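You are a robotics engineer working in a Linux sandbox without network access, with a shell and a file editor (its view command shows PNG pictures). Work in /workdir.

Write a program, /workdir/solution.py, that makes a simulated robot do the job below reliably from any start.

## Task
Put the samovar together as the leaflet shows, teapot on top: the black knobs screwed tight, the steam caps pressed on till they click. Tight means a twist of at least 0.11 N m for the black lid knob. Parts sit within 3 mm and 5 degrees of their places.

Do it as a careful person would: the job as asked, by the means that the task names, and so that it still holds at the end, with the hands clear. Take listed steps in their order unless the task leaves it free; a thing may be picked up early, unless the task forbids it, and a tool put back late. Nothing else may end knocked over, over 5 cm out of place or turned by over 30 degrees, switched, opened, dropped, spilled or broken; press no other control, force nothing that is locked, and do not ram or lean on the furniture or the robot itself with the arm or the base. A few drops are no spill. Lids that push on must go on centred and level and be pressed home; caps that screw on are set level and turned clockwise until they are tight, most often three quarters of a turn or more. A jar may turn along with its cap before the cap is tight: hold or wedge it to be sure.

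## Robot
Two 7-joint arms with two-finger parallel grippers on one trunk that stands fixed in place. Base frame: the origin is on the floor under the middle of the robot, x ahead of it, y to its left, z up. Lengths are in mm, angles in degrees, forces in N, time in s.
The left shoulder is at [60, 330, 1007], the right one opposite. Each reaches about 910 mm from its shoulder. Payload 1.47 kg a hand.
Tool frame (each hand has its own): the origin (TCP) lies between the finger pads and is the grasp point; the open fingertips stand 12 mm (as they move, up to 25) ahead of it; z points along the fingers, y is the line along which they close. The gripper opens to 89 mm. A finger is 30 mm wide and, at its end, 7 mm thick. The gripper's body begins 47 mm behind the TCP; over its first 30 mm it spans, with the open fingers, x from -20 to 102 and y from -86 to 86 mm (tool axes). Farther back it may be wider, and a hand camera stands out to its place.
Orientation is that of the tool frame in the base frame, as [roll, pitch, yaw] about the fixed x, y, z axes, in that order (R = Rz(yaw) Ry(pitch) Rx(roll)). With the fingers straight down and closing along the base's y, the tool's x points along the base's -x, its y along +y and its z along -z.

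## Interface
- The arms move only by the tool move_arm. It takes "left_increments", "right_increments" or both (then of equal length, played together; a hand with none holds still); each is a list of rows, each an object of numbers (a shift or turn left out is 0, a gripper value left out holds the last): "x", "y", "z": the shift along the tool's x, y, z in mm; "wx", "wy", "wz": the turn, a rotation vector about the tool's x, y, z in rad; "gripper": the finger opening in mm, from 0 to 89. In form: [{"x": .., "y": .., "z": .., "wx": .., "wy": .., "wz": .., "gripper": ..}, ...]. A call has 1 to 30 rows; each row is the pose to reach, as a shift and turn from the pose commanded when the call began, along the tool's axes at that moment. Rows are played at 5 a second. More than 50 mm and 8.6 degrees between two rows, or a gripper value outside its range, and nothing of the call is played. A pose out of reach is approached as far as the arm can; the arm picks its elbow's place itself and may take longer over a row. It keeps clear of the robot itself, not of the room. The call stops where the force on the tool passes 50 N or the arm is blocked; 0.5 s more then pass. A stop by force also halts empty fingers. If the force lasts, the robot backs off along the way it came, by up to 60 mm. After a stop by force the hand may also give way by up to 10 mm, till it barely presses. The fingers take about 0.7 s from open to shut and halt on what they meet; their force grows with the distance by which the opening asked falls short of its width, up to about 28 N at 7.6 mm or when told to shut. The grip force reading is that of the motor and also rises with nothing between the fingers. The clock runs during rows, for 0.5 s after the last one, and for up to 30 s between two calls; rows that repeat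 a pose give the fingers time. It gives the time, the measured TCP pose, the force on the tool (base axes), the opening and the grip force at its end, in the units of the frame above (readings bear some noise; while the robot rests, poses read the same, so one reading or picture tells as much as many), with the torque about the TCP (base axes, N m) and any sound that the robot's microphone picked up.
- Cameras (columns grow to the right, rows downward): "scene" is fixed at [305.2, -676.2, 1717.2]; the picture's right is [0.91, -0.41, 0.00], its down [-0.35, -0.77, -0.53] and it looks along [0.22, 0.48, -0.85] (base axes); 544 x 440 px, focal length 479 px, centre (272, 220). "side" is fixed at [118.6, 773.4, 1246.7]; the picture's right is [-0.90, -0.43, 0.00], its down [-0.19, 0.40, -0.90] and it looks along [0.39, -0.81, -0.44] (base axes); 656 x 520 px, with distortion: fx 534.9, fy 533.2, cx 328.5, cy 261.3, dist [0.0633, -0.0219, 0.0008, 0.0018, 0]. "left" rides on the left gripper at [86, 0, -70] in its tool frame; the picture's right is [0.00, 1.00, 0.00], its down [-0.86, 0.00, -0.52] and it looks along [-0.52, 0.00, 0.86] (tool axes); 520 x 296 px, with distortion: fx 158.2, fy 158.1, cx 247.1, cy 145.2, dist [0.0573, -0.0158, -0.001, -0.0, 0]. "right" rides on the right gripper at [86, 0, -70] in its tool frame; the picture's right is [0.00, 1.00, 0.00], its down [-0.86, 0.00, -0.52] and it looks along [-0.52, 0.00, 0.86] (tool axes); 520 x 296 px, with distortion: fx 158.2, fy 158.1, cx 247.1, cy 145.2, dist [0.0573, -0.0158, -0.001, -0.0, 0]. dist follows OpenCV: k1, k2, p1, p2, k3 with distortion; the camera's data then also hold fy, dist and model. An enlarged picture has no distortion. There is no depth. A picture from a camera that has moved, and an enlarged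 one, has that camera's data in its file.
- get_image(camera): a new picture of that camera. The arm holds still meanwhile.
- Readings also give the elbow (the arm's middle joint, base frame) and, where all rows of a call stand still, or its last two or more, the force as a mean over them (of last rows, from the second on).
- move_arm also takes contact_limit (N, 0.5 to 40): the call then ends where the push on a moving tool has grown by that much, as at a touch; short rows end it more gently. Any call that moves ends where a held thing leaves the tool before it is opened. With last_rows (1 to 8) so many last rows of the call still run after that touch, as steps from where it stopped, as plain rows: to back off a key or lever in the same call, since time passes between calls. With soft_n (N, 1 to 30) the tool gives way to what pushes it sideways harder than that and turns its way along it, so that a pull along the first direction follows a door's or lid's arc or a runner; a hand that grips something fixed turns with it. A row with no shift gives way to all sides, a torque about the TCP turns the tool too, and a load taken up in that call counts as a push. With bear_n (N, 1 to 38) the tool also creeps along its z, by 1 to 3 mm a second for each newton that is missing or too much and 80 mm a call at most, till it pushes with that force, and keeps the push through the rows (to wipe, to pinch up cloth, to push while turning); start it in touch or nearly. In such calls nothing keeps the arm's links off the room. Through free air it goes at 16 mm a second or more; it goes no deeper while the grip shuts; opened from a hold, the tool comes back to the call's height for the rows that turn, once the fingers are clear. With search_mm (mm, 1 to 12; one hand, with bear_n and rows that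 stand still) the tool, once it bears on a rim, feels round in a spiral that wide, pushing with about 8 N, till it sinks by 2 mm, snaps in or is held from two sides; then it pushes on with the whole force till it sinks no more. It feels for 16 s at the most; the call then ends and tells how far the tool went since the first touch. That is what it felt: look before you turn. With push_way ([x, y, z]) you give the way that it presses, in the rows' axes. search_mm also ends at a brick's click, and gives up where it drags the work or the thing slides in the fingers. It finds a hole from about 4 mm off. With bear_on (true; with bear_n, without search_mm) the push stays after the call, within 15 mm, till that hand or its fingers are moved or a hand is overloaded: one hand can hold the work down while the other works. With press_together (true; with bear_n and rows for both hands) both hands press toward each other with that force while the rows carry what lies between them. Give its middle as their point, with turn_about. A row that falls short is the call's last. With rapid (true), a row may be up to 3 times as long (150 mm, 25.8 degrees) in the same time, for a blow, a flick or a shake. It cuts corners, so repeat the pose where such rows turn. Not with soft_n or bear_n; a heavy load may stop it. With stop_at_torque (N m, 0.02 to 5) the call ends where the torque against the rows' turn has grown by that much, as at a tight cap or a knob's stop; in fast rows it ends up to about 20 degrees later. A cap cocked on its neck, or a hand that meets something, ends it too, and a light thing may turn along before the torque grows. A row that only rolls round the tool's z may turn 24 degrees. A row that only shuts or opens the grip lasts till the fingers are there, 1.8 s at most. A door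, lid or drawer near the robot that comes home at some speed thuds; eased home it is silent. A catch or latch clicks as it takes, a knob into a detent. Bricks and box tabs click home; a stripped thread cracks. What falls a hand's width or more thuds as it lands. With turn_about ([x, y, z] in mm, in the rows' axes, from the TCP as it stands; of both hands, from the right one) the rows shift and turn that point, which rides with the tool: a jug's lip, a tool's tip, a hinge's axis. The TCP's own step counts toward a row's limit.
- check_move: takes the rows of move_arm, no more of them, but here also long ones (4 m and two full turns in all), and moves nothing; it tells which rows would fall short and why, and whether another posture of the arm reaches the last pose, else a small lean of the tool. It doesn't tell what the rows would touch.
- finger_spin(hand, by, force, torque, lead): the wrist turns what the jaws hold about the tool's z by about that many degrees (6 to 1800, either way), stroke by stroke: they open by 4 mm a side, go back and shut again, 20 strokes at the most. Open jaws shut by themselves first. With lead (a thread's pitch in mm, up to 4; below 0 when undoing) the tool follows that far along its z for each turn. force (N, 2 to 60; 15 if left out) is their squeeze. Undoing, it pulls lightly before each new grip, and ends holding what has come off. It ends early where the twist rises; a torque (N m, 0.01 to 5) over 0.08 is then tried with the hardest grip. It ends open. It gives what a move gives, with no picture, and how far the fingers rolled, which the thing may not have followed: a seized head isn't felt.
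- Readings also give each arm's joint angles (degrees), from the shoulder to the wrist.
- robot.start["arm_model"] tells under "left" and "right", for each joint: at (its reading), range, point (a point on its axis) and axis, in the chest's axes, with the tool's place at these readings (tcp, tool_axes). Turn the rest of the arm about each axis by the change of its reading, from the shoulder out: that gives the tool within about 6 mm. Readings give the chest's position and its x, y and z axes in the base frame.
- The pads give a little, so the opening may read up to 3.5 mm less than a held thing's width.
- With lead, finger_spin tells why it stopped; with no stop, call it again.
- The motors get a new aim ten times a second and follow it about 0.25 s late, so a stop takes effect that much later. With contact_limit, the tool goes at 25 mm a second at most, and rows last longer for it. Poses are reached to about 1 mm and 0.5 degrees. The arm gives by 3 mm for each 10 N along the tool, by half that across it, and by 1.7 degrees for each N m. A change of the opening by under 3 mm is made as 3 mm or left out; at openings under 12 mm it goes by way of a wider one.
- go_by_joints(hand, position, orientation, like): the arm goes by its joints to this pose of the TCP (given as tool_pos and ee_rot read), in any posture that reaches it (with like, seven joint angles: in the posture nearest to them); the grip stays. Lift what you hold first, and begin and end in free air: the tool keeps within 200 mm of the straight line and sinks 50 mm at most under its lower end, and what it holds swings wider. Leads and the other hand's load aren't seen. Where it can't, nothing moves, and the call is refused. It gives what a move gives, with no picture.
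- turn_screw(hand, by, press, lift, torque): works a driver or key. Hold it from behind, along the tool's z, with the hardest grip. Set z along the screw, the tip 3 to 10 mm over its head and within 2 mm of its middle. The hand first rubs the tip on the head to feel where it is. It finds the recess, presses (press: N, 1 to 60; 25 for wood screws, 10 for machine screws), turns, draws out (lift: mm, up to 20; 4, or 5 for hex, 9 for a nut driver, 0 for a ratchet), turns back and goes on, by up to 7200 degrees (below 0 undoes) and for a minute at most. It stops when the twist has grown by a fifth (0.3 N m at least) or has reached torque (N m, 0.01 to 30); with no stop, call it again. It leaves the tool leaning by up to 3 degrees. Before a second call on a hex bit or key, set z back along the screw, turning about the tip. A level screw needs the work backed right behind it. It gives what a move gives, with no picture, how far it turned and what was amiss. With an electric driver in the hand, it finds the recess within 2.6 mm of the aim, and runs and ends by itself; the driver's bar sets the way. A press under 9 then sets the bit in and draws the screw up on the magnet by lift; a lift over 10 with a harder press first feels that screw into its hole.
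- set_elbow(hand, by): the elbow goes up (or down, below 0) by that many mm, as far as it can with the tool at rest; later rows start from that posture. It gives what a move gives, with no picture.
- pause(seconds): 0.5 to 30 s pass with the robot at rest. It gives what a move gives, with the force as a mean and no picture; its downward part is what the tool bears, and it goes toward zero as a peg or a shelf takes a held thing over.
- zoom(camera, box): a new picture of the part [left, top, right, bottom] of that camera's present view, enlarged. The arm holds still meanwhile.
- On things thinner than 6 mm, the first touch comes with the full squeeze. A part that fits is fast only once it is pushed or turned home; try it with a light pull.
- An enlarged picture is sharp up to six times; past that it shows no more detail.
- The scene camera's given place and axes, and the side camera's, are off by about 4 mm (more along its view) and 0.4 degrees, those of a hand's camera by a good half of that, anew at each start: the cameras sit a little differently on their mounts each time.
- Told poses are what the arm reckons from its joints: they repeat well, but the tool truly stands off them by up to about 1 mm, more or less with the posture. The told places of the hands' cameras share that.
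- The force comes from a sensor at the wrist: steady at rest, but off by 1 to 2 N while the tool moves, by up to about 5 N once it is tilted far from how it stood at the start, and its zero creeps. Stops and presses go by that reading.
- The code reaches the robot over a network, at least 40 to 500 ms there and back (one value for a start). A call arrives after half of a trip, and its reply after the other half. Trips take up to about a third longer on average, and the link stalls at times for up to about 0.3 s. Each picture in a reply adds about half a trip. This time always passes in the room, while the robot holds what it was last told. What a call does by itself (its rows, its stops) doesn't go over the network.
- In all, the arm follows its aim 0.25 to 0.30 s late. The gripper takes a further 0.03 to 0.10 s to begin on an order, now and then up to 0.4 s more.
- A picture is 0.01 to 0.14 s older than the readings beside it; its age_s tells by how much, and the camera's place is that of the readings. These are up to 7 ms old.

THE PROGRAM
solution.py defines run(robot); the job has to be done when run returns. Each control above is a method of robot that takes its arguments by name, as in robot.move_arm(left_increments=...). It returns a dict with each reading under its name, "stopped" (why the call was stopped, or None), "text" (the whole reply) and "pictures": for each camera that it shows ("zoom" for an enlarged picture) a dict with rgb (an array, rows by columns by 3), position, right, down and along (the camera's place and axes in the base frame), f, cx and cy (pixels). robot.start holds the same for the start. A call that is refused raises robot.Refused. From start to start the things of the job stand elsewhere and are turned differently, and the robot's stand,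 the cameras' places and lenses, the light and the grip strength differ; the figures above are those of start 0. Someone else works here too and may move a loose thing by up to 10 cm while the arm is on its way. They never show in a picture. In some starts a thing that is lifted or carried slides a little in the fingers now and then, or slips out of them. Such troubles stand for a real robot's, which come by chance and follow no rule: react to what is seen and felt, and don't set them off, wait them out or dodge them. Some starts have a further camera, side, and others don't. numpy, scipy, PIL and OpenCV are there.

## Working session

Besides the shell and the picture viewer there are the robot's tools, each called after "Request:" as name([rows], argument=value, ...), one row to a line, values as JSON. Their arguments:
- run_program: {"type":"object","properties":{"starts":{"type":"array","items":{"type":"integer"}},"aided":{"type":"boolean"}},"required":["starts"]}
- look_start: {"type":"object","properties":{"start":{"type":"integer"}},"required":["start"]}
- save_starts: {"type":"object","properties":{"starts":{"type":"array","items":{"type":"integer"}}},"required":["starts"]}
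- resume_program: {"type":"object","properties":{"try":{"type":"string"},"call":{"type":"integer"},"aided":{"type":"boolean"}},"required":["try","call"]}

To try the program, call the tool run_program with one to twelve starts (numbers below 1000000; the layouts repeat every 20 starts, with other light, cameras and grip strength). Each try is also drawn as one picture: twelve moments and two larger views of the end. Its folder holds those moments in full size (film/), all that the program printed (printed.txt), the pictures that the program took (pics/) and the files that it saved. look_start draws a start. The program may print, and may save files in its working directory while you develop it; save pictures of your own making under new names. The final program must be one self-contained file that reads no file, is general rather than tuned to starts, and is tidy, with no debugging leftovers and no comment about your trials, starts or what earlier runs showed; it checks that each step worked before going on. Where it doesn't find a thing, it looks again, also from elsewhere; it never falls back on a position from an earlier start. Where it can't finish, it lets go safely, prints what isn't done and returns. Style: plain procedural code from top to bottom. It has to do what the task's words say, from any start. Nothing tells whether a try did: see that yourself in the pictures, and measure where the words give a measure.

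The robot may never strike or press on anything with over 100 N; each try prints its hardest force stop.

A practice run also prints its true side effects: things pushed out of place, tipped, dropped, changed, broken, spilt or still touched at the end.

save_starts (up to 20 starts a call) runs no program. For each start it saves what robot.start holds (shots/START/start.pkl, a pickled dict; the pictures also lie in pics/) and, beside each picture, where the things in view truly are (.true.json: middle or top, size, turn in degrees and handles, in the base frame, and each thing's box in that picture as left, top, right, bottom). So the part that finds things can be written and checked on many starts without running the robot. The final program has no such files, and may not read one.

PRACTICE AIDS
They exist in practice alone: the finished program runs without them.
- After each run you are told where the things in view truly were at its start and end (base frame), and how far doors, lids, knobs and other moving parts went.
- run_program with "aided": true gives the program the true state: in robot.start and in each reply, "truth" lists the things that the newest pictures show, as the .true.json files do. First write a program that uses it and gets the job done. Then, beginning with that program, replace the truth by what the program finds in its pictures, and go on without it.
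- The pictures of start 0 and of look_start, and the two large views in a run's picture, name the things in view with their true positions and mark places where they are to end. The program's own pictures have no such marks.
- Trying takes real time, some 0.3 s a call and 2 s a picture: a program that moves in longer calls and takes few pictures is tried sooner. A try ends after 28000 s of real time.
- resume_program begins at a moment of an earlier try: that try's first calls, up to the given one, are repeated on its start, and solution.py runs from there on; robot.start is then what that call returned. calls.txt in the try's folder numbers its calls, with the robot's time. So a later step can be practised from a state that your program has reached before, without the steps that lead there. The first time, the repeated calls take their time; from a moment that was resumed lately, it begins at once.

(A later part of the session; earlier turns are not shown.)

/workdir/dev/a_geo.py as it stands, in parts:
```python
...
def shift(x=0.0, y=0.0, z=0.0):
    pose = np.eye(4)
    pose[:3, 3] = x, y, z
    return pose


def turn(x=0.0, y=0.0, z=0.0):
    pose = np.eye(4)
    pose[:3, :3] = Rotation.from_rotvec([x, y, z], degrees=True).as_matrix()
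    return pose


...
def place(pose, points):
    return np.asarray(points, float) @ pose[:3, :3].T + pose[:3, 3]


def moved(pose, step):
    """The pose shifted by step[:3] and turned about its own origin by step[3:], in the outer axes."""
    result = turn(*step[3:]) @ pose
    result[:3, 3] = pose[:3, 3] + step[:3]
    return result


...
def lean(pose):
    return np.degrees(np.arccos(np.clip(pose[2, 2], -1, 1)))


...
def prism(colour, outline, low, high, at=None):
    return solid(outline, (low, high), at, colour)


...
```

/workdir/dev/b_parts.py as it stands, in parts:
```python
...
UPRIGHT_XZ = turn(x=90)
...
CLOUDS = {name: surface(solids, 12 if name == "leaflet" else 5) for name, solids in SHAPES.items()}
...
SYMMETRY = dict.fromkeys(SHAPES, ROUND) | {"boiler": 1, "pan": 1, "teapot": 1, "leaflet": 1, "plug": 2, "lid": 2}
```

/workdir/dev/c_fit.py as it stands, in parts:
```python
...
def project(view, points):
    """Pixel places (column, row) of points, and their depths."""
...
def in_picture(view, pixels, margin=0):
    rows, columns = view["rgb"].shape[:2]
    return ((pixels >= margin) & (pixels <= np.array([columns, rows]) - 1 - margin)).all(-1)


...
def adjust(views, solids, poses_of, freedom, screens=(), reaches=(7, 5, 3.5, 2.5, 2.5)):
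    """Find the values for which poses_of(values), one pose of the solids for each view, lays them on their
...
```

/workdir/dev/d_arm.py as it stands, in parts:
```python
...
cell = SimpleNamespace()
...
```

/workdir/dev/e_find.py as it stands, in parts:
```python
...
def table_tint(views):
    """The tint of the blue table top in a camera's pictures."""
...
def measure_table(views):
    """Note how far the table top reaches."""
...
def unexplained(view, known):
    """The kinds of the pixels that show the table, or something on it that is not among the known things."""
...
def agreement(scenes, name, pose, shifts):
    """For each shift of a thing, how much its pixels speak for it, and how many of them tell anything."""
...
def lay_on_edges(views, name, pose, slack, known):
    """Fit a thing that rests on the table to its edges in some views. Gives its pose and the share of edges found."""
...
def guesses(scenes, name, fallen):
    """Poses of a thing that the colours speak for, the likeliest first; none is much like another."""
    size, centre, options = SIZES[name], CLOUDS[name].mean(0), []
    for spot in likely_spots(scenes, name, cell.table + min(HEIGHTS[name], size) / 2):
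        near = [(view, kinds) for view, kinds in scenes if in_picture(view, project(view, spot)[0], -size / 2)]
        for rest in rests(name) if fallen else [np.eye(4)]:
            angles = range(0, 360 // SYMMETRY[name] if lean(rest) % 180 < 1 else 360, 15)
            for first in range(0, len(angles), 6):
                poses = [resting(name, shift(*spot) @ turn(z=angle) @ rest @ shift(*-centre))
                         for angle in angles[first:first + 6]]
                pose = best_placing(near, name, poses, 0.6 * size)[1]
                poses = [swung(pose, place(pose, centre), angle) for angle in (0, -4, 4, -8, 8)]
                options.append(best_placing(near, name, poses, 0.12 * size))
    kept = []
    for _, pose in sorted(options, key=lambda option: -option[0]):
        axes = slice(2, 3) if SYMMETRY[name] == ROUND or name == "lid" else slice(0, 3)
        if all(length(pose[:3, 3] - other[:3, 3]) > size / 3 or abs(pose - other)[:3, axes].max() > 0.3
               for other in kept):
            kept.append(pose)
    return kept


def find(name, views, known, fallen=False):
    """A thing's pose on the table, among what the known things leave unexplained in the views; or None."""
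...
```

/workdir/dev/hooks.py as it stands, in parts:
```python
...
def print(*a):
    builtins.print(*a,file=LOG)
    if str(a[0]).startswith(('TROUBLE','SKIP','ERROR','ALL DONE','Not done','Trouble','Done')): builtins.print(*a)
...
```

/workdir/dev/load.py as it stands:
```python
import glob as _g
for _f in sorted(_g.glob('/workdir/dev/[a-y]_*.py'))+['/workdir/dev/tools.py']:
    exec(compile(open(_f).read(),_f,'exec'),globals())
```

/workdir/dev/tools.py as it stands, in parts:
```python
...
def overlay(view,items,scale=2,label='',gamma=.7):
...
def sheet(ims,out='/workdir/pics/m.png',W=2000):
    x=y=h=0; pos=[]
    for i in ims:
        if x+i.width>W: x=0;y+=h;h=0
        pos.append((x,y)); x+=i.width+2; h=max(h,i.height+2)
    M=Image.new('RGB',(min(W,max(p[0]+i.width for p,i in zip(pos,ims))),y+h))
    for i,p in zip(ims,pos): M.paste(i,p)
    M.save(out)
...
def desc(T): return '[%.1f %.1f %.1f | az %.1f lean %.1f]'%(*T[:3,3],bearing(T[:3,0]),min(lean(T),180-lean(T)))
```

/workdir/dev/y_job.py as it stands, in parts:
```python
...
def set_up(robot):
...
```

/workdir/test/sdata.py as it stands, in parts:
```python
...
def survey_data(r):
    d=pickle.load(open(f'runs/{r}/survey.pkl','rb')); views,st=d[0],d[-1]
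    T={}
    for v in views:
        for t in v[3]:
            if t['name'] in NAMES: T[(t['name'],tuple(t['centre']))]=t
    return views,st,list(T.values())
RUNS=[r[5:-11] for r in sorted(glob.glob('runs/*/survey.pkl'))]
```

```bash
cd /workdir; cat test/find.py test/sdata.py test/cands.py test/plan.py test/cal.py; ls runs; df -h . | tail -1
```

```text
exec(open('test/sdata.py').read())
DEBUG=int(os.environ.get('D',0))
ORDER="leaflet boiler lid teapot tube crown pan basket strainer teapot_lid ring plug knob knob cap cap".split()
for r in RUNS:
    if sys.argv[1:] and not any(a in r for a in sys.argv[1:]): continue
    vs,st,T=survey_data(r); set_up(SimpleNamespace(start=st)); views=[]; t0=time.time()
    log=[l for l in open(f'runs/{r}/log.txt') if l.startswith('calibrated')] if os.path.exists(f'runs/{r}/log.txt') else []
    M={l.split()[1]:moved(np.eye(4),np.array(l[l.index('[')+1:l.index(']')].split(),float)) for l in log}
    first=[]
    for h,arm in cell.arms.items():
        mine=[dict(v[0],hand=[]) for v in vs if v[1]==h]
        f=dict(arm.lens,camera=arm.pose@arm.mount); f['tint']=table_tint([f]); first.append(f)
        tint=table_tint(mine)
        for v in mine: v['tint']=tint; v['h']=h
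        views+=mine
    measure_table(first); t1=cell.top.copy(); measure_table(views)
    b=[truth_pose(t) for t in T if 'boiler' in t['name']][0]
    out=[]; known=[]
    for name in ORDER:
        name=name.replace('_',' ')
        if name=='lid':
            for v in views:
                if v['h'] in M:
                    m=cell.arms[v['h']].mount; tool=v['camera']@inverse(m); v['camera']=tool@moved(m,difference(np.eye(4),M[v['h']]))
        p=find(name,views,known)
        if p is None: out.append(name+':NONE'); continue
        known.append(SimpleNamespace(name=name,pose=p))
        c=[truth_pose(t) for t in T if NAMES[t['name']]==name]
        if name=='leaflet': t=[t for t in T if 'leaflet' in t['name']][0]; c=[shift(*t['centre'][:2],740)@turn(z=t['yaw']+90)@shift(-96.5)]
        if not c: out.append('ring(%d,%d)'%tuple(p[:2,3]-b[:2,3])); continue
        q=min(c,key=lambda q:length(q[:3,3]-p[:3,3])); e=length(q[:3,3]-p[:3,3]); a=wrap(bearing(p[:3,0])-bearing(q[:3,0]),360/SYMMETRY[name])
        out.append(name[:3]+'%.0f'%e+('/%.0f'%a if SYMMETRY[name]<ROUND else ''))
    print(r[4:],(t1-b[:2,3]).round().ravel(),(cell.top-b[:2,3]).round().ravel(),' '.join(out),'%.0fs'%(time.time()-t0),flush=True)
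    if DEBUG: sheet([overlay(v,[(SHAPES[t.name],t.pose) for t in known],1.25) for v in views])
exec(open('dev/load.py').read())
def survey_data(r):
    d=pickle.load(open(f'runs/{r}/survey.pkl','rb')); views,st=d[0],d[-1]
    T={}
    for v in views:
        for t in v[3]:
            if t['name'] in NAMES: T[(t['name'],tuple(t['centre']))]=t
    return views,st,list(T.values())
RUNS=[r[5:-11] for r in sorted(glob.glob('runs/*/survey.pkl'))]
import sys,re,collections
rows=collections.defaultdict(list); cur=[]; last=None
for l in sys.stdin:
    m=re.match(r'\s+cand (.*) col (\S+) share (\S+)',l)
    n=m.group(1) if m else None
    if n!=last and cur: rows[last].append(sorted(cur,key=lambda c:-c[0]-c[1])); cur=[]
    last=n
    if m: cur.append((float(m.group(2)),float(m.group(3))))
for n,r in rows.items():
    k=3 if n in('knob','cap') else 1
    print(n,'true: min col %.2f share %.2f'%(min(c[k-1][0] for c in r),min(c[k-1][1] for c in r)),'| margin',sorted(round(sum(c[k-1])-sum(c[k]),2) for c in r if len(c)>k)[:4],'| rival max',max([c[k] for c in r if len(c)>k] or [()],key=sum))
import os
exec(open('dev/load.py').read())
for s in map(int,sys.argv[1:]):
    set_up(SimpleNamespace(start=pickle.load(open(f'shots/{s}/start.pkl','rb'))))
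    things_from(shot_truth(s)); out=[]; t0=time.time()
    for task in LEAFLET[:int(os.environ.get("N",13))]:
        c=[t for t in cell.things if t.name==task.name and not t.fitted]
        goal=goal_of(task)
        if c:
            th=c[0]
            for k in range(6):
                try: p=next_move(th,goal)
                except Trouble: out.append(task.name+':NONE'); break
                out.append(f"{p.thing.name}:{p.arm.hand[0]}{np.degrees(np.arcsin(p.grip.pose[2,0])):.0f}"+('' if p.goal is goal else '->%d,%d'%tuple(p.end[:2,3]-cell.boiler.pose[:2,3])))
                p.thing.pose=p.end
                if p.goal is goal: break
        else: th=SimpleNamespace(name=task.name); cell.things.append(th); out.append(task.name+':unseen')
        th.pose=goal.pose; th.fitted=True
    print(s,cell.boiler.pose[:2,3],' '.join(out),'%.0fs'%(time.time()-t0),flush=True)
exec(open('dev/load.py').read())
for r in sys.argv[1:]:
    V=pickle.load(open(f'runs/{r}/views.pkl','rb')); s=int(r.split('start')[1])%20; things_from(shot_truth(s))
    for v in V:
        if v[1]=='mount':
            for off in ((0,0,0),(4,-3,0)):
                t=time.time(); m,p,sh=fit_mount(v[3],shift(*off)@cell.boiler.pose); print(r,'%.2f'%sh,difference(np.eye(4),m),difference(cell.boiler.pose,p)[[0,1,2,5]],'%.1fs'%(time.time()-t),end=' | ')
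            print()
002_start0
003_start5
004_start3
005_start3
006_start1
006_start18
007_start2
008_start4
009_start4
010_start3
011_start12
012_start4
013_start4
014_start4
015_start4
016_start0
016_start1
016_start2
016_start3
016_start5
016_start6
016_start7
016_start8
017_start1
018_start20
018_start21
018_start22
018_start23
018_start24
018_start25
018_start26
018_start27
018_start29
018_start30
018_start31
018_start33
/dev/vda        252G  3.0G   79G   4% /
```

View /workdir/start0/pics/000_scene.png

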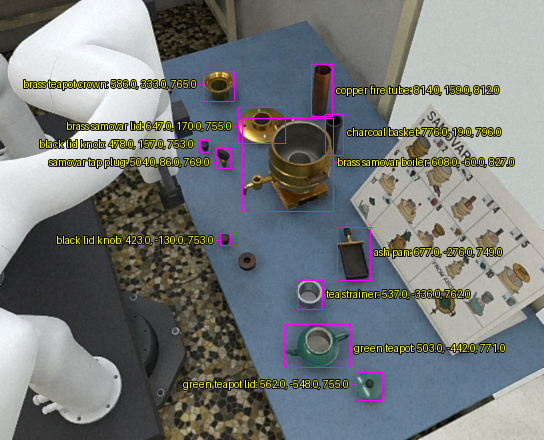

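```bash
cd /workdir; export OMP_NUM_THREADS=1; D=1 python test/find.py 018_start22 2>&1 | grep -v "cand [^l]" | cut -c1-220 | tail -20
```

```text
     cand leaflet col 0.74 share 0.24 n 233 [781.4 -311.2 740.0 | az 176.3 lean 0.0]
     cand leaflet col 0.52 share 0.14 n 268 [558.5 -289.4 740.0 | az -7.8 lean 0.0]
     cand leaflet col 0.24 share 0.12 n 305 [521.2 -193.3 740.0 | az 34.7 lean 0.0]
     cand leaflet col 0.21 share 0.15 n 294 [698.6 -74.6 740.0 | az -145.3 lean 0.0]
     cand lid col 0.18 share 0.16 n 677 [671.2 -232.3 740.0 | az 21.2 lean 0.0]
     cand lid col 0.14 share 0.17 n 670 [714.9 -140.0 740.0 | az 168.9 lean 0.0]
     cand lid col 0.18 share 0.14 n 567 [736.8 -202.3 740.0 | az 108.9 lean 0.0]
     cand lid col 0.16 share 0.19 n 392 [745.7 -449.8 740.0 | az 128.4 lean 0.0]
start22 [-270. -595.  320.  605.] [-270. -600.  320.  595.] leaflet:NONE boi4/1 lid:NONE tea1/1 tub4 cro2 pan2/0 bas1 strainer:NONE tea3 ring(-196,-138) plug:NONE kno3 kno6 cap1 cap4 92s
```

View /workdir/pics/m.png

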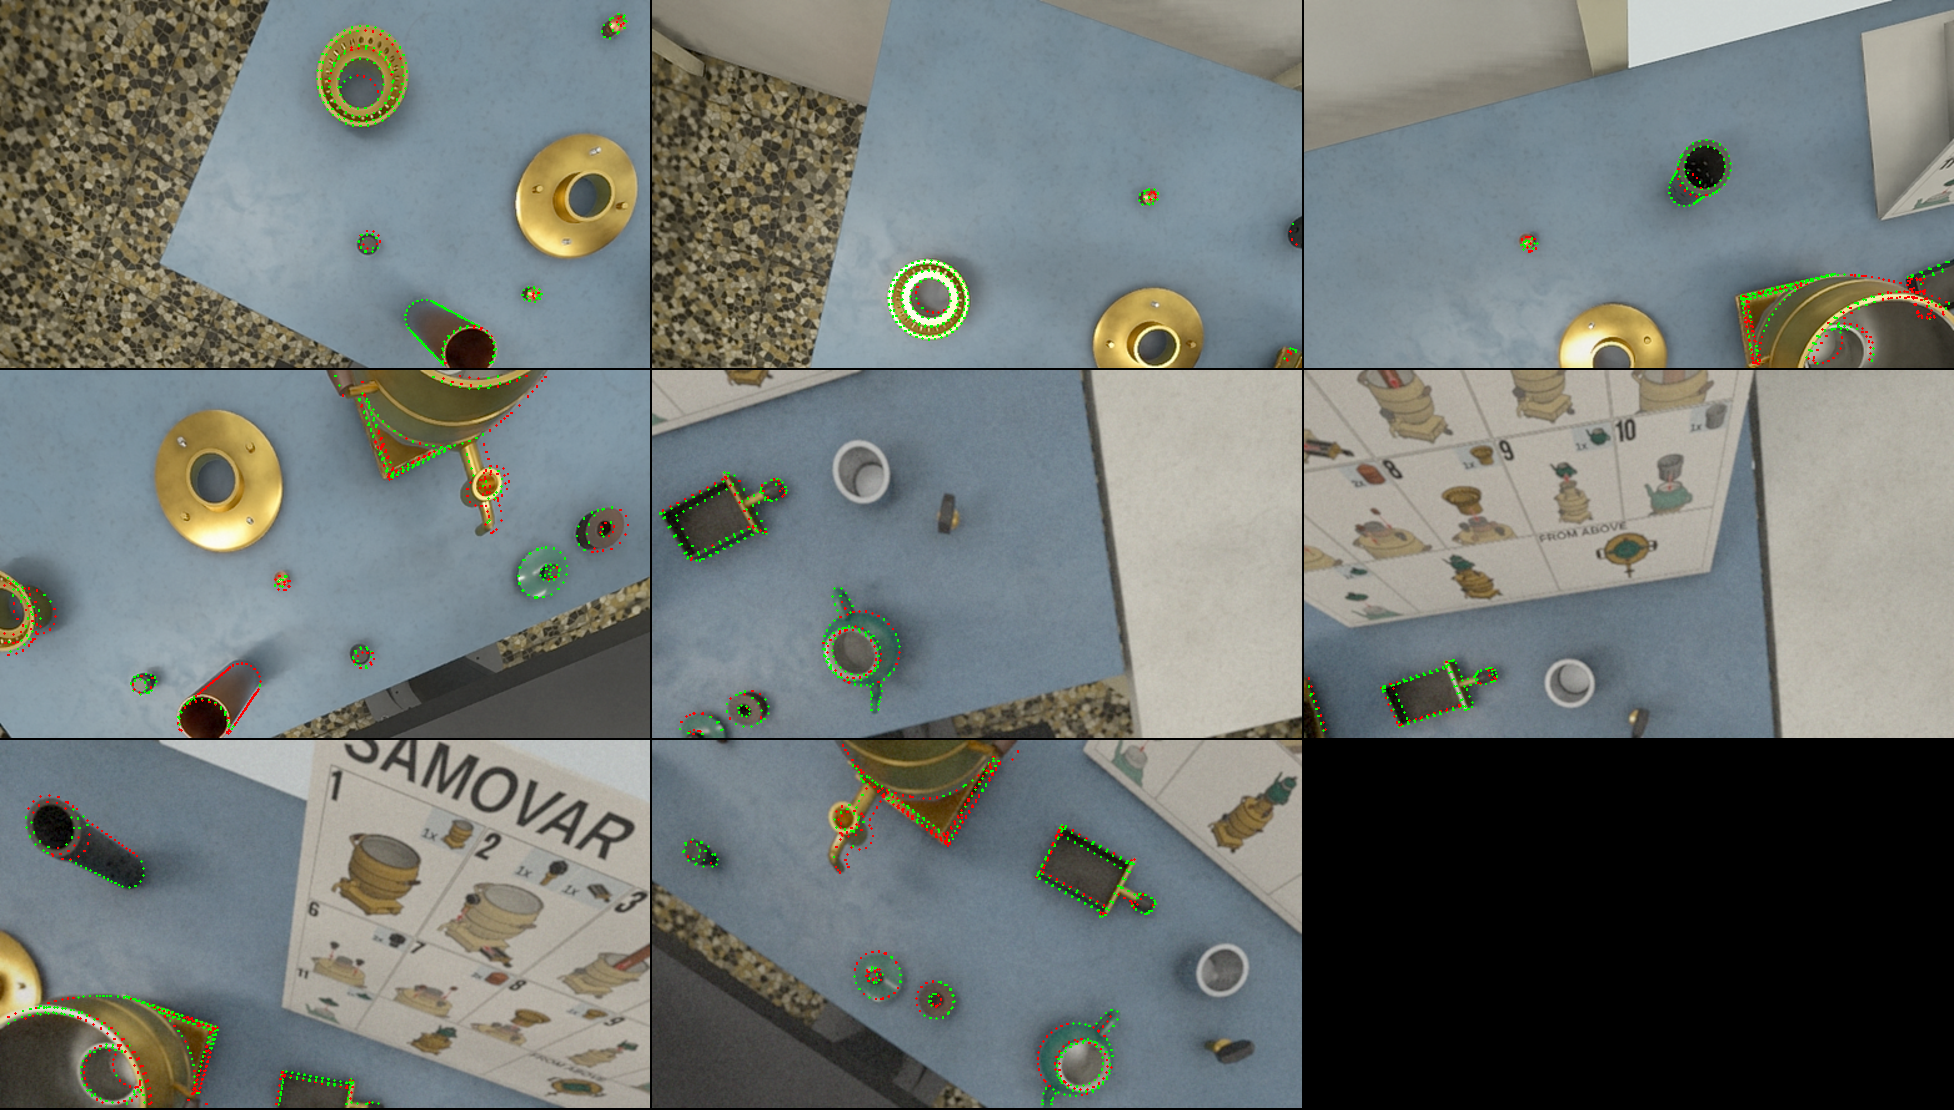

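```bash
cd /workdir; export OMP_NUM_THREADS=1; cat > test/leaf.py <<'E'
exec(open('test/sdata.py').read())
ims=[]
L=[prism("paper", [(0, 0), (193, 0), (135, 265)], -210, 210, UPRIGHT_XZ)]
for r in ['018_start22','018_start24','018_start31']:
    vs,st,T=survey_data(r)
    t=[t for t in T if 'leaflet' in t['name']][0]; print(t); p=shift(*t['centre'][:2],740)@turn(z=t['yaw']+90)@shift(-96.5)
    for v in vs:
        if in_picture(v[0],project(v[0],place(p,CLOUDS['leaflet']))[0]).mean()>.12: ims.append(overlay(v[0],[(L,p)],1.25))
sheet(ims[:9])
E
python test/leaf.py | cut -c1-400
python - <<'E'
import pickle,numpy as np
J=pickle.load(open('/workdir/runs/018_start24/joints.pkl','rb'))
for j in J[:40:3]+J[40::40]: print(j[0],j[1],j[2],np.round(j[3]),np.round(j[4]),np.round(j[5]),np.round(j[6]))
st=pickle.load(open('/workdir/shots/0/start.pkl','rb')); print(st['arm_model']['left']); print(st['arm_model']['right'])
E
```

```text
{'name': 'samovar leaflet', 'centre': [694.0, -290.0, 873.0], 'size': [420.0, 193.0, 265.0], 'yaw': -90.0, 'tilt': 0, 'foot_top_z': [740.0, 1005.0]}
{'name': 'samovar leaflet', 'centre': [731.0, -274.0, 873.0], 'size': [420.0, 193.0, 265.0], 'yaw': -91.0, 'tilt': 0, 'foot_top_z': [740.0, 1005.0]}
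{'name': 'samovar leaflet', 'centre': [646.0, -410.0, 873.0], 'size': [420.0, 193.0, 265.0], 'yaw': -89.0, 'tilt': 0, 'foot_top_z': [740.0, 1005.0]}
1 move_arm left [ 352.  400. 1085.] [180.  -0. -42.] [ -4. -35.  -7. 128.  -4.  86. -52.] [ -65.  328. 1277.]
4 move_arm right [ 362. -316. 1070.] [170. -11.  44.] [ 32. -51. -19. 142. -19.  74. -22.] [ -99. -448. 1230.]
9 move_arm right [ 632.  -96. 1075.] [180. -20.  22.] [ 32.  12. -11.  92.   3.  56.  -2.] [ 159. -281. 1283.]
14 move_arm right [ 528.   25. 1036.] [ 180.   30. -104.] [ 26.   6.   5. 107.  27.  48. 120.] [ 131. -290. 1293.]
20 move_arm right [522.  70. 999.] [180. -35.  41.] [ 19.   7.  22. 119.  -6.  20.   5.] [ 131. -285. 1292.]
26 move_arm right [ 547.   90. 1016.] [-180.   -1. -179.] [  22.   43.   38.   53.  -24.   91. -130.] [ 263. -214. 1192.]
30 move_arm right [ 250. -519. 1101.] [-180.   -0. -130.] [-51. -40.   4. 129.   3.  91.  82.] [ -31. -210. 1264.]
35 move_arm left [ 626.  252. 1075.] [-180.  -20.   -8.] [ -3.   2.  11. 103.  -1.  54.   0.] [ 124.  323. 1298.]
40 move_arm left [ 479.   80. 1034.] [ 180.   30. -171.] [  34.  -13.    4.  128.  -28.   48. -117.] [  46.  335. 1304.]
46 move_arm left [518. 104. 999.] [180. -35. -26.] [ 46. -13. -20. 140. -11.  18.   8.] [  60.  356. 1303.]
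52 move_arm left [ 555.   66. 1013.] [180. -13. 114.] [ 54.  30. -33.  72.   7.  92. 136.] [ 192.  196. 1238.]
56 move_arm right [ 418. -291.  969.] [-180.    0.    8.] [ -6. -22.  11. 138.   4.  64.  -6.] [   2. -313. 1298.]
60 move_arm right [317.  36. 800.] [-180.    0.  140.] [ 26.  14.  29. 133. -11.  36. -77.] [ 151. -258. 1281.]
64 move_arm right [436.  90. 916.] [-180.    0. -180.] [  22.   23.   30.   99.  -13.   61. -123.] [ 194. -246. 1259.]
67 move_arm right [435.  90. 905.] [-180.    2.  180.] [  23.   23.   30.  101.  -15.   59. -121.] [ 193. -245. 1259.]
121 move_arm left [599. 224. 897.] [180.  -8.  16.] [ 128.  -46. -100.  109.  -57.   67.   64.] [ 234.  471. 1204.]
175 move_arm left [551. 144. 957.] [-180.    0.   46.] [ 77.  22. -64. 104.  22.  68.  51.] [ 137.  212. 1269.]
215 move_arm left [548. 146. 956.] [-180.    0.   84.] [ 81.  25. -71. 105.  26.  68.  86.] [ 130.  198. 1265.]
264 move_arm left [546.  38. 957.] [-180.   -0.  -54.] [ 80.  33. -63.  93.  31.  73. -42.] [ 138.  160. 1238.]
305 move_arm left [543.  37. 955.] [ 180.   -0. -121.] [  72.   26.  -50.   94.   22.   70. -104.] [ 149.  190. 1254.]
359 move_arm left [485. 506. 791.] [180.  -0.  -2.] [  87.  -48. -105.  126.  -59.   57.   16.] [  99.  560. 1192.]
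414 move_arm left [690. 128. 803.] [-180.   24.   81.] [16. 49. -8. 75. 35. 61. 73.] [ 307.  266. 1161.]
{'at': [40.45, -20.19, -5.67, 116.18, -2.01, 83.97, -144.62], 'range': [[-175.0, 175.0], [-116.0, 118.0], [-175.0, 175.0], [-3.0, 181.0], [-175.0, 175.0], [-95.0, 178.0], [-175.0, 175.0]], 'point': [[60.0, 330.0, 0.0], [60.0, 330.0, 0.0], [-16.9, 395.6, 275.0], [23.7, 367.7, 293.0], [309.8, 168.2, 333.8], [309.8, 168.2, 333.8], [371.8, 124.3, 236.7]], 'axis': [[0.0, 0.0, -1.0], [0.6488, 0.7609, 0.0], [0.2626, -0.2239, -0.9386], [0.5751, 0.8174, -0.0341], [-0.8112, 0.5752, 0.1059], [0.5785, 0.8157, 0.0008], [0.0002, -0.0011, 1.0]], 'slides': [False, False, False, False, False, False, False], 'tcp': [371.7, 124.5, 86.9], 'tool_axes': [[-1.0, -0.0006, 0.0002], [-0.0006, 1.0, 0.0011], [-0.0002, 0.0011, -1.0]]}
{'at': [65.09, -38.5, -24.95, 117.08, -15.39, 98.38, -137.22], 'range': [[-175.0, 175.0], [-116.0, 118.0], [-175.0, 175.0], [-3.0, 181.0], [-175.0, 175.0], [-95.0, 178.0], [-175.0, 175.0]], 'point': [[60.0, -330.0, 0.0], [60.0, -330.0, 0.0], [-16.8, -495.4, 229.3], [19.0, -471.0, 258.9], [273.6, -263.4, 382.9], [273.6, -263.4, 382.9], [329.4, -211.7, 286.0]], 'axis': [[0.0, 0.0, 1.0], [-0.907, 0.4212, 0.0], [-0.2622, -0.5646, 0.7826], [-0.6833, 0.6813, 0.2626], [0.7261, 0.6718, 0.1462], [-0.6792, 0.734, 0.0001], [0.0004, 0.0004, -1.0]], 'slides': [False, False, False, False, False, False, False], 'tcp': [329.5, -211.7, 136.2], 'tool_axes': [[-1.0, 0.0001, -0.0004], [0.0001, 1.0, 0.0004], [0.0004, 0.0004, -1.0]]}
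```

View /workdir/pics/m.png

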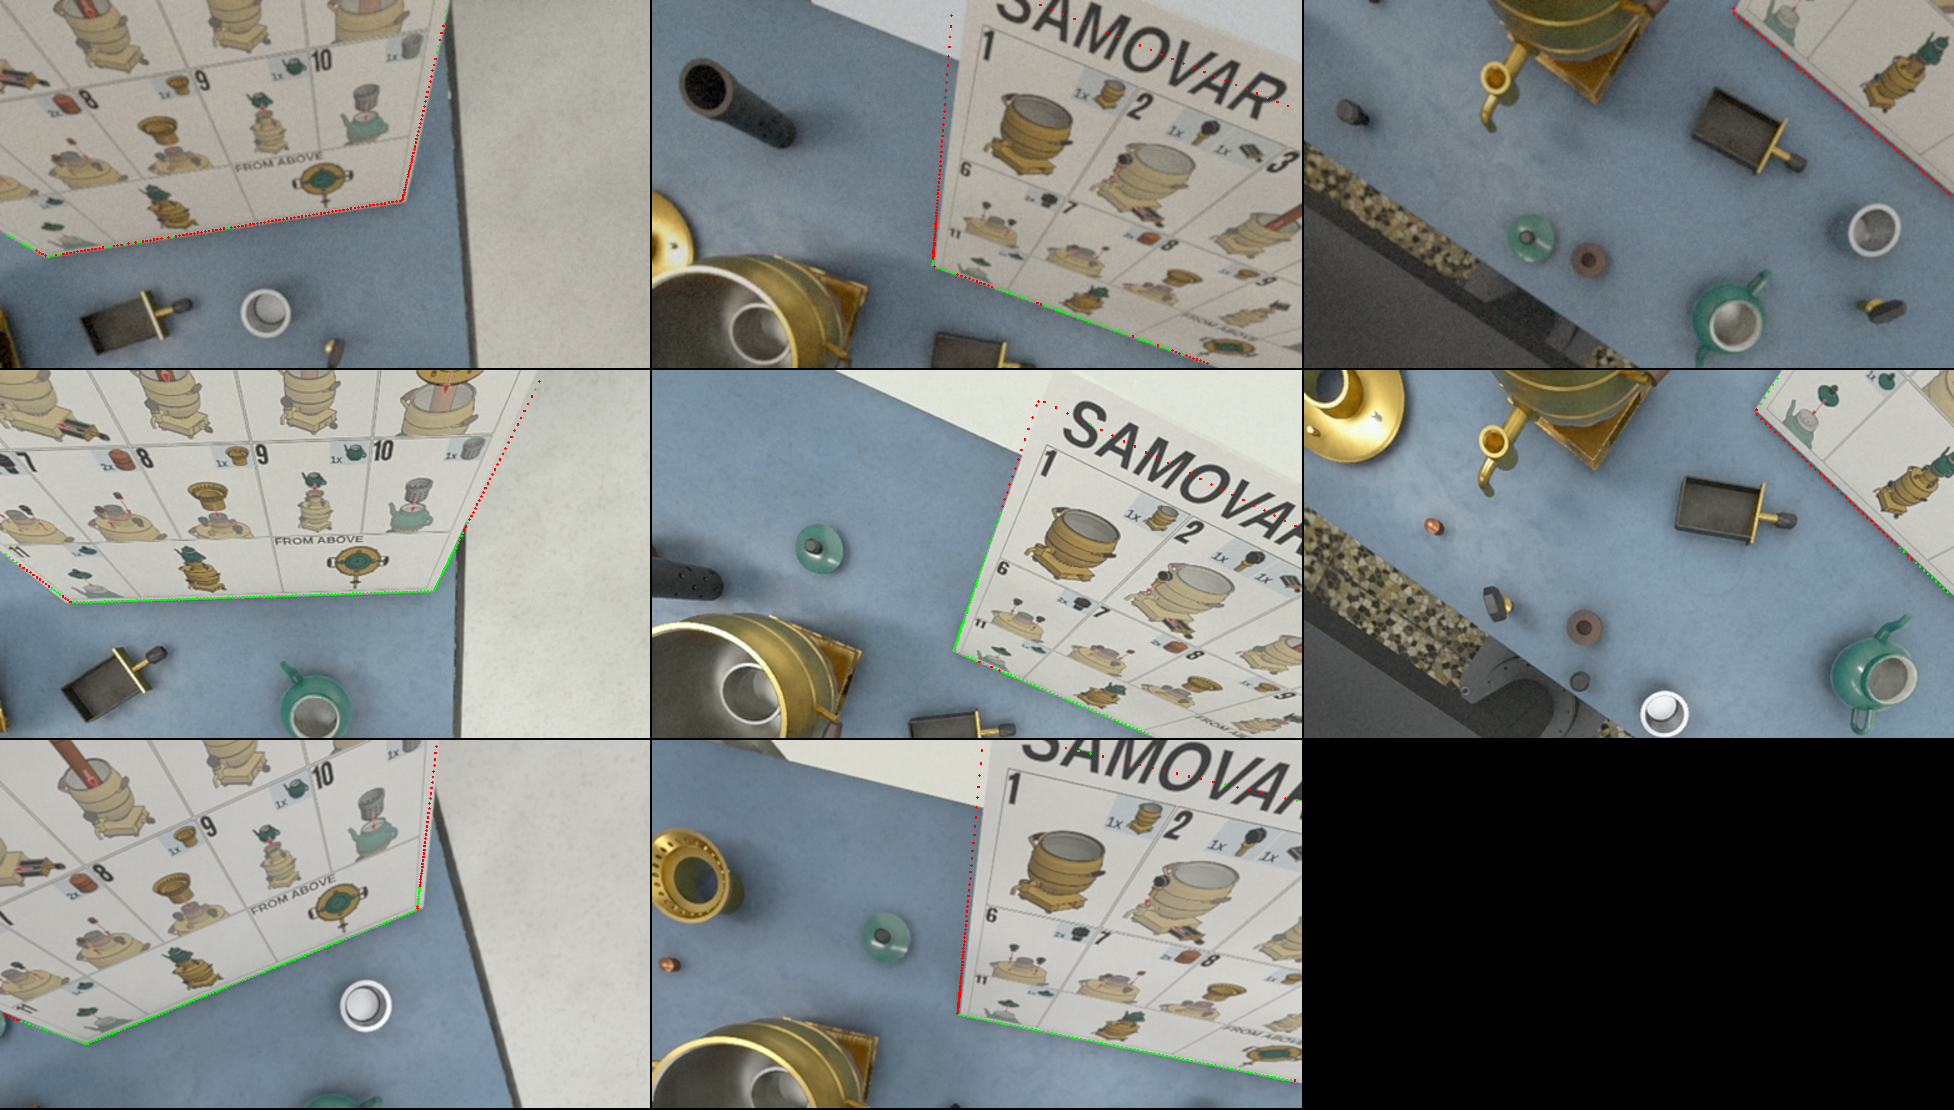

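```bash
cd /workdir; export OMP_NUM_THREADS=1; cat > test/leaf.py <<'E'
exec(open('test/sdata.py').read())
ims=[]
for r in ['018_start22','018_start24','018_start31']:
    vs,st,T=survey_data(r)
    t=[t for t in T if 'leaflet' in t['name']][0]; p=shift(*t['centre'][:2],740)@turn(z=t['yaw']+90)@shift(-96.5)
    V=[v[0] for v in vs if in_picture(v[0],project(v[0],place(p,CLOUDS['leaflet']))[0]).mean()>.05]
    o=[]
    for xt in (135,150,160,170,180,186,193):
        L=[prism("paper", [(0, 0), (3, 0), (xt+2,264),(xt, 265)], -210, 210, UPRIGHT_XZ)]
        val,sh=adjust(V,L,lambda x:[moved(p,np.r_[x[:2],0,0,0,x[2]])]*len(V),(4,4,1)); o.append('%d:%.2f'%(xt,sh)+str(val.round(1)))
    print(r,*o)
    L=[prism("paper", [(0, 0), (193, 0), (188, 265)], -210, 210, UPRIGHT_XZ)]
    ims+=[overlay(v,[(L,p)],1) for v in V]
sheet(ims[:9],W=1600)
E
python test/leaf.py | cut -c1-400
```

```text
018_start22 135:0.69[-2.1 -2.9 -0. ] 150:0.80[-2.1 -3.  -0.1] 160:0.72[-2.1 -1.7 -0. ] 170:0.75[-2.1 -0.8 -0. ] 180:0.77[-2.1  0.8 -0. ] 186:0.77[-2.1  0.3 -0. ] 193:0.74[-2.1  0.4 -0. ]
018_start24 135:0.66[-1.1  0.4  0. ] 150:0.81[-1.2  0.1 -0. ] 160:0.72[-1.1  0.6 -0.1] 170:0.72[-1.1  0.8 -0.1] 180:0.78[-1.1  1.1 -0. ] 186:0.80[-1.1  1.2 -0. ] 193:0.78[-1.1  1.3  0. ]
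018_start31 135:0.78[-0.8 -3.1 -0. ] 150:0.75[-0.8 -2.6  0.1] 160:0.78[-0.8 -2.2  0.1] 170:0.83[-0.8 -1.8  0.1] 180:0.83[-0.8 -1.5  0.1] 186:0.84[-0.8 -1.3  0.1] 193:0.82[-0.8 -1.2  0.1]
```

View /workdir/pics/m.png

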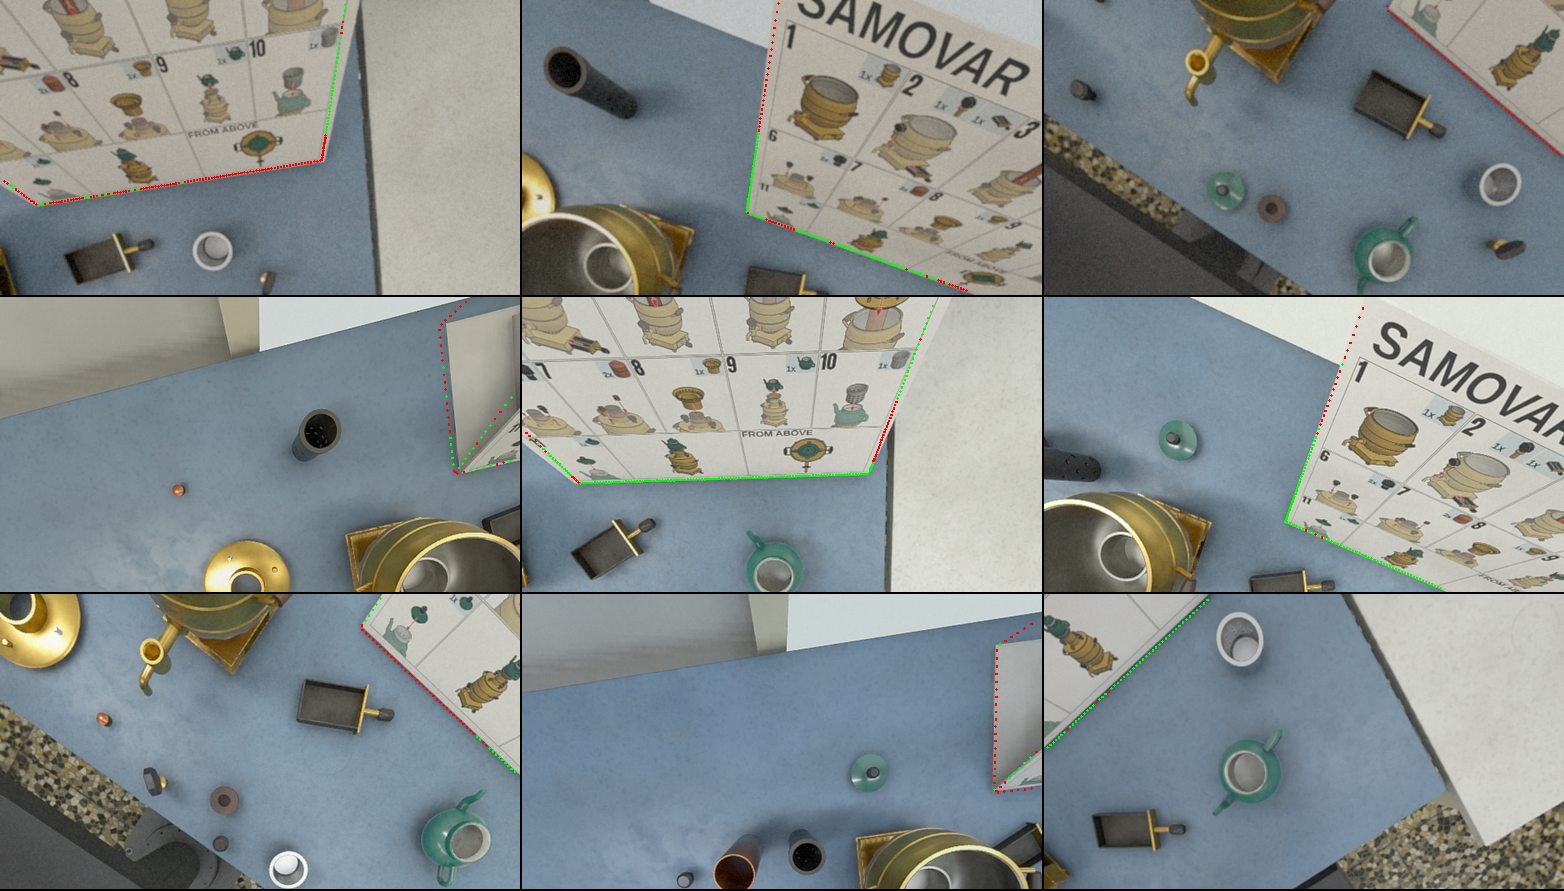

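```bash
cd /workdir; export OMP_NUM_THREADS=1
python - <<'E'
import re
def sub(f,a,b,n=1):
    s=open(f).read(); assert s.count(a)>=1,(f,a); open(f,'w').write(s.replace(a,b) if n==0 else s.replace(a,b,n))
sub('dev/b_parts.py','[(0, 0), (193, 0), (135, 265)]','[(0, 0), (190, 0), (185, 265)]')
sub('dev/e_find.py','''            angles = range(0, 360 // SYMMETRY[name] if lean(rest) % 180 < 1 else 360, 15)
''','''            angles = range(0, 360 // SYMMETRY[name] if lean(rest) % 180 < 1 else 360, 15)
            angles = range(-30, 31, 12) if name == "leaflet" else angles
''')
E
(python test/find.py 017 018_start2[0-4] 018_start20 018_start21 018_start22 018_start23 018_start24 018_start25 > /tmp/a.txt 2>&1 & python test/find.py 018_start26 018_start27 018_start29 018_start3 > /tmp/b.txt 2>&1; wait); cat /tmp/a.txt /tmp/b.txt | cut -c1-230
grep -h -B3 -A4 "left the tool" runs/016_start7/log.txt runs/018_start26/log.txt | cut -c1-210
grep -h -B4 "not where it was" runs/01[68]*/log.txt | grep "STEP\|locate" | cut -c1-120
grep -l "sit right" runs/01[68]*/log.txt
```

```text
start1 [-265. -590.  315.  600.] [-270. -595.  315.  595.] leaflet:NONE boi2/1 lid2/-0 tea3/1 tub2 cro1 pan4/-2 bas2 strainer:NONE tea3 ring(-196,-142) plug:NONE kno3 kno4 cap2 cap1 43s
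start21 [-270. -600.  320.  600.] [-270. -600.  315.  600.] leaflet:NONE boi1/0 lid:NONE tea1/0 tub1 cro1 pan1/-0 bas1 strainer:NONE tea0 ring(-194,-139) plug:NONE kno1 kno1 cap1 cap2 81s
start22 [-270. -595.  320.  605.] [-270. -600.  320.  595.] leaflet:NONE boi4/1 lid:NONE tea1/1 tub4 cro2 pan2/0 bas1 strainer:NONE tea3 ring(-196,-138) plug:NONE kno3 kno6 cap1 cap4 84s
start23 [-270. -595.  315.  600.] [-270. -595.  320.  600.] leaflet:NONE boi1/-0 lid:NONE tea2/1 tub1 cro1 pan1/0 bas1 strainer:NONE tea1 ring(-195,-140) plug:NONE kno1 kno0 cap1 cap0 86s
start24 [-265. -600.  310.  590.] [-270. -595.  315.  595.] leaflet:NONE boi1/-1 lid:NONE tea1/-0 tub1 cro0 pan1/0 bas0 strainer:NONE tea0 ring(-194,-141) plug:NONE kno1 kno0 cap0 cap1 75s
start25 [-260. -600.  310.  595.] [-265. -600.  315.  595.] leaflet:NONE boi0/0 lid:NONE tea0/-0 tub1 cro1 pan0/0 bas0 strainer:NONE tea1 ring(-195,-140) plug:NONE kno2 kno0 cap1 cap1 95s
start26 [-265. -600.  320.  600.] [-270. -595.  315.  595.] leaflet:NONE boi3/1 lid:NONE tea1/-1 tub0 cro1 pan1/-1 bas0 strainer:NONE tea2 ring(-193,-139) plug:NONE kno1 kno1 cap1 cap1 66s
start27 [-160. -600.  315.  600.] [-270. -600.  315.  595.] leaflet:NONE boi2/5 lid:NONE tea1/-1 tub1 cro1 pan1/-0 bas1 strainer:NONE tea1 ring(-193,-140) plug:NONE kno1 kno1 cap1 cap0 95s
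start29 [-270. -605.  315.  600.] [-270. -600.  320.  600.] lea3/0 boi3/0 lid1/-0 tea1/1 tub1 cro0 pan1/-0 bas1 str1 tea1 ring(-195,-139) plu0/2 kno1 kno1 cap1 cap0 16s
start30 [-265. -600.  320.  600.] [-270. -595.  320.  600.] lea13/0 boi1/0 lid0/0 tea1/0 tub1 cro0 pan1/0 bas0 str0 tea0 ring(-194,-140) plu0/-1 kno0 kno0 cap1 cap0 18s
start31 [-230. -595.  320.  610.] [-270. -600.  315.  595.] leaflet:NONE boi2/-0 lid:NONE tea1/1 tub1 cro1 pan0/1 bas0 strainer:NONE tea0 ring(-194,-140) plug:NONE kno0 knob:NONE cap1 cap1 74s
start33 [-270. -600.  310.  595.] [-265. -595.  315.  595.] lea5/1 boi1/-2 lid1/0 tea1/-1 tub0 cro0 pan1/-0 bas1 str1 tea1 ring(-193,-138) plu1/-4 kno1 kno1 cap2 cap0 18s
    #126 t273 move_arm left n2 {'contact_limit': 3} p[466.5, 342.3, 869.4] F[0.5, 0.3, 0.2] T[-0.04, 0.08, 0.02] o58.5 g0.0  
    #127 t275 move_arm left n1 {} p[466.4, 342.5, 868.6] F[0.28, 0.27, 0.2] T[-0.04, 0.05, 0.02] o42.8 g27.5  
  fit20 #129 check_hold basket share 0.92 d[ 0.07 -0.25 -0.46 -0.05 -0.06  0.04] -> [466.3 344.4 769.3 | az 100.0 lean 0.1]
    #130 t279 move_arm left n19 {} p[486.0, 261.0, 965.5] F[0.2, 0.3, -0.2] T[-0.02, 0.03, 0.02] o0.0 g16.7 stopped in row 6 (left hand): the held thing left the tool 
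TROUBLE the left hand did not arrive: stopped in row 6 (left hand): the held thing left the tool; the commanded pose is now the measured one
  == state 3t0 at call 130
    #131 t281 pause left n0 {'seconds': 1} p[486.0, 261.0, 965.5] F[0.15, 0.24, -0.09] T[-0.03, 0.03, 0.01] o0.0 g17.1  
     truth basket [324.0, 286.0, 760.0] yaw 37.0 tilt 88 [732.0, 789.0]
     truth basket [320.0, 283.0, 760.0] yaw 37.0 tilt 88 [729.0, 791.0]
  refound [320.0 283.0 729.0 | az 37.0 lean 0.0]
SKIP basket the left hand did not arrive: stopped in row 6 (left hand): the held thing left the tool; the commanded pose is now the measured one
ERROR Trouble('the left hand did not arrive: stopped in row 6 (left hand): the held thing left the tool; the commanded pose is now the measured one')
STEP 6 knob left [571.3 197.9 779.2 | az 113.0 lean 8.0] [494.2 -107.6 956.5 | az -89.7 lean 8.0] real 763
  fit49 #276 locate knob share 0.07 d[16.23 -3.13  0.01  0.    0.    0.  ] -> [589.2 190.9 740.0 | az 113.0 lean 0.0]
STEP 6 knob left [536.9 279.7 779.2 | az 23.0 lean 8.0] [494.2 -107.6 956.5 | az -89.7 lean 8.0] real 775
  fit50 #281 locate knob share 0.36 d[ 4.43  0.53 -0.02  0.    0.    0.  ] -> [537.4 278.5 740.0 | az 23.0 lean 0.0]
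STEP 6 knob left [536.9 279.7 779.2 | az 23.0 lean 8.0] [494.2 -107.6 956.5 | az -89.7 lean 8.0] real 787
  fit51 #286 locate knob share 0.39 d[4.64 0.59 0.01 0.   0.   0.  ] -> [537.6 278.6 740.0 | az 23.0 lean 0.0]
STEP 6 knob left [536.9 279.7 779.2 | az 23.0 lean 8.0] [494.2 -107.6 956.5 | az -89.7 lean 8.0] real 797
  fit52 #291 locate knob share 0.40 d[ 4.44  0.56 -0.02  0.    0.    0.  ] -> [537.4 278.6 740.0 | az 23.0 lean 0.0]
STEP 6 knob left [536.9 279.7 779.2 | az 23.0 lean 8.0] [494.2 -107.6 956.5 | az -89.7 lean 8.0] real 806
  fit53 #296 locate knob share 0.39 d[ 4.45  0.45 -0.02  0.    0.    0.  ] -> [537.4 278.4 740.0 | az 23.0 lean 0.0]
STEP 6 knob left [536.9 279.7 779.2 | az 23.0 lean 8.0] [494.2 -107.6 956.5 | az -89.7 lean 8.0] real 816
  fit54 #301 locate knob share 0.36 d[ 4.39  0.48 -0.01  0.    0.    0.  ] -> [537.4 278.5 740.0 | az 23.0 lean 0.0]
STEP 6 knob left [536.9 279.7 779.2 | az 23.0 lean 8.0] [494.2 -107.6 956.5 | az -89.7 lean 8.0] real 825
  fit55 #306 locate knob share 0.40 d[ 4.24  0.59 -0.02  0.    0.    0.  ] -> [537.2 278.6 740.0 | az 23.0 lean 0.0]
STEP 6 knob left [536.9 279.7 779.2 | az 23.0 lean 8.0] [494.2 -107.6 956.5 | az -89.7 lean 8.0] real 836
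  fit56 #311 locate knob share 0.37 d[ 4.28  0.58 -0.01  0.    0.    0.  ] -> [537.3 278.6 740.0 | az 23.0 lean 0.0]
STEP 8 cap left [305.4 385.3 771.2 | az 11.0 lean 16.0] [496.4 -6.6 949.3 | az 177.0 lean 16.0] real 1150
  fit51 #369 locate cap share 0.14 d[-12.38 -16.62   0.04   0.     0.     0.  ] -> [291.6 368.4 740.0 | az 11.0 lean 0.0
  fit64 #394 locate teapot share 0.21 d[-15.89  12.42   0.03   0.     0.     0.06] -> [339.1 -431.6 740.0 | az 105.1 leagrep: runs/016_start7/log.txt: No such file or directory
```

```bash
cd /workdir; export OMP_NUM_THREADS=1; cat > test/leaf.py <<'E'
exec(open('test/sdata.py').read())
DEBUG=1
for r in RUNS[:7]:
    vs,st,T=survey_data(r); set_up(SimpleNamespace(start=st)); views=[]
    for h,arm in cell.arms.items():
        mine=[dict(v[0],hand=[]) for v in vs if v[1]==h]
        tint=table_tint(mine)
        for v in mine: v['tint']=tint
        views+=mine
    measure_table(views)
    t=[t for t in T if 'leaflet' in t['name']][0]; p=shift(*t['centre'][:2],740)@turn(z=t['yaw']+90)@shift(-96.5)
    sc=[(v,unexplained(v,[])) for v in views]
    print(r,desc(p),agreement(sc,'leaflet',p,np.zeros((1,3))),lay_on_edges(views,'leaflet',p,30,[])[1],[desc(g)[:14] for g in guesses(sc,'leaflet',0)[:3]])
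    find('leaflet',views,[])
E
python test/leaf.py | cut -c1-200 | awk '!/cand/{n=0} {if(n++<3)print}'
```

```text
017_start1 [647.5 -390.0 740.0 | az 0.0 lean 0.0] (array([164.4]), array([193.])) 0.7567658783714527 ['[605.4 -347.4 ', '[644.0 -438.4 ']
     cand leaflet col 0.45 share 0.15 n 248 [607.6 -346.0 740.0 | az -14.9 lean 0.0]
     cand leaflet col 0.54 share 0.20 n 206 [643.0 -435.8 740.0 | az 21.2 lean 0.0]
018_start21 [647.5 -390.0 740.0 | az 0.0 lean 0.0] (array([180.6]), array([209.])) 0.8746050850890174 ['[609.8 -351.8 ', '[674.0 -556.3 ', '[584.4 -259.9 ']
     cand leaflet col 0.54 share 0.17 n 264 [612.6 -348.5 740.0 | az -11.5 lean 0.0]
     cand leaflet col 0.55 share 0.24 n 182 [675.3 -557.3 740.0 | az 38.4 lean 0.0]
018_start22 [597.5 -290.0 740.0 | az 0.0 lean 0.0] (array([173.1]), array([213.])) 0.7971550845631267 ['[588.4 -359.5 ', '[540.4 -257.6 ', '[540.7 -99.4 7']
     cand leaflet col 0.56 share 0.18 n 231 [591.9 -363.6 740.0 | az 23.0 lean 0.0]
     cand leaflet col 0.40 share 0.16 n 293 [540.8 -258.5 740.0 | az -21.7 lean 0.0]
018_start23 [597.5 -390.0 740.0 | az 0.0 lean 0.0] (array([187.3]), array([215.])) 0.7955675133764302 ['[566.4 -370.1 ', '[580.3 -479.0 ', '[550.1 -310.1 ']
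     cand leaflet col 0.49 share 0.14 n 267 [563.6 -369.2 740.0 | az -2.5 lean 0.0]
     cand leaflet col 0.52 share 0.13 n 229 [580.4 -480.2 740.0 | az 22.0 lean 0.0]
018_start24 [634.5 -272.3 740.0 | az -1.0 lean 0.0] (array([170.9]), array([200.])) 0.8600866475078162 ['[634.9 -319.7 ', '[569.1 -227.5 ', '[545.8 -159.2 ']
     cand leaflet col 0.68 share 0.16 n 214 [637.7 -321.3 740.0 | az 10.8 lean 0.0]
     cand leaflet col 0.35 share 0.19 n 296 [567.9 -228.6 740.0 | az -25.7 lean 0.0]
018_start25 [625.6 -346.1 740.0 | az 3.0 lean 0.0] (array([196.1]), array([239.])) 0.7808482212334482 ['[570.5 -285.9 ', '[585.0 -362.2 ', '[622.9 -103.7 ']
     cand leaflet col 0.45 share 0.16 n 325 [568.4 -287.1 740.0 | az -21.6 lean 0.0]
     cand leaflet col 0.51 share 0.12 n 299 [587.5 -361.5 740.0 | az 10.4 lean 0.0]
018_start26 [646.5 -288.7 740.0 | az 1.0 lean 0.0] (array([187.9]), array([213.])) 0.6755370835801562 ['[576.9 -245.6 ', '[616.7 -386.1 ', '[580.5 -83.6 7']
     cand leaflet col 0.33 share 0.13 n 320 [576.2 -246.1 740.0 | az -18.1 lean 0.0]
     cand leaflet col 0.45 share 0.20 n 240 [615.2 -384.0 740.0 | az 21.9 lean 0.0]
```

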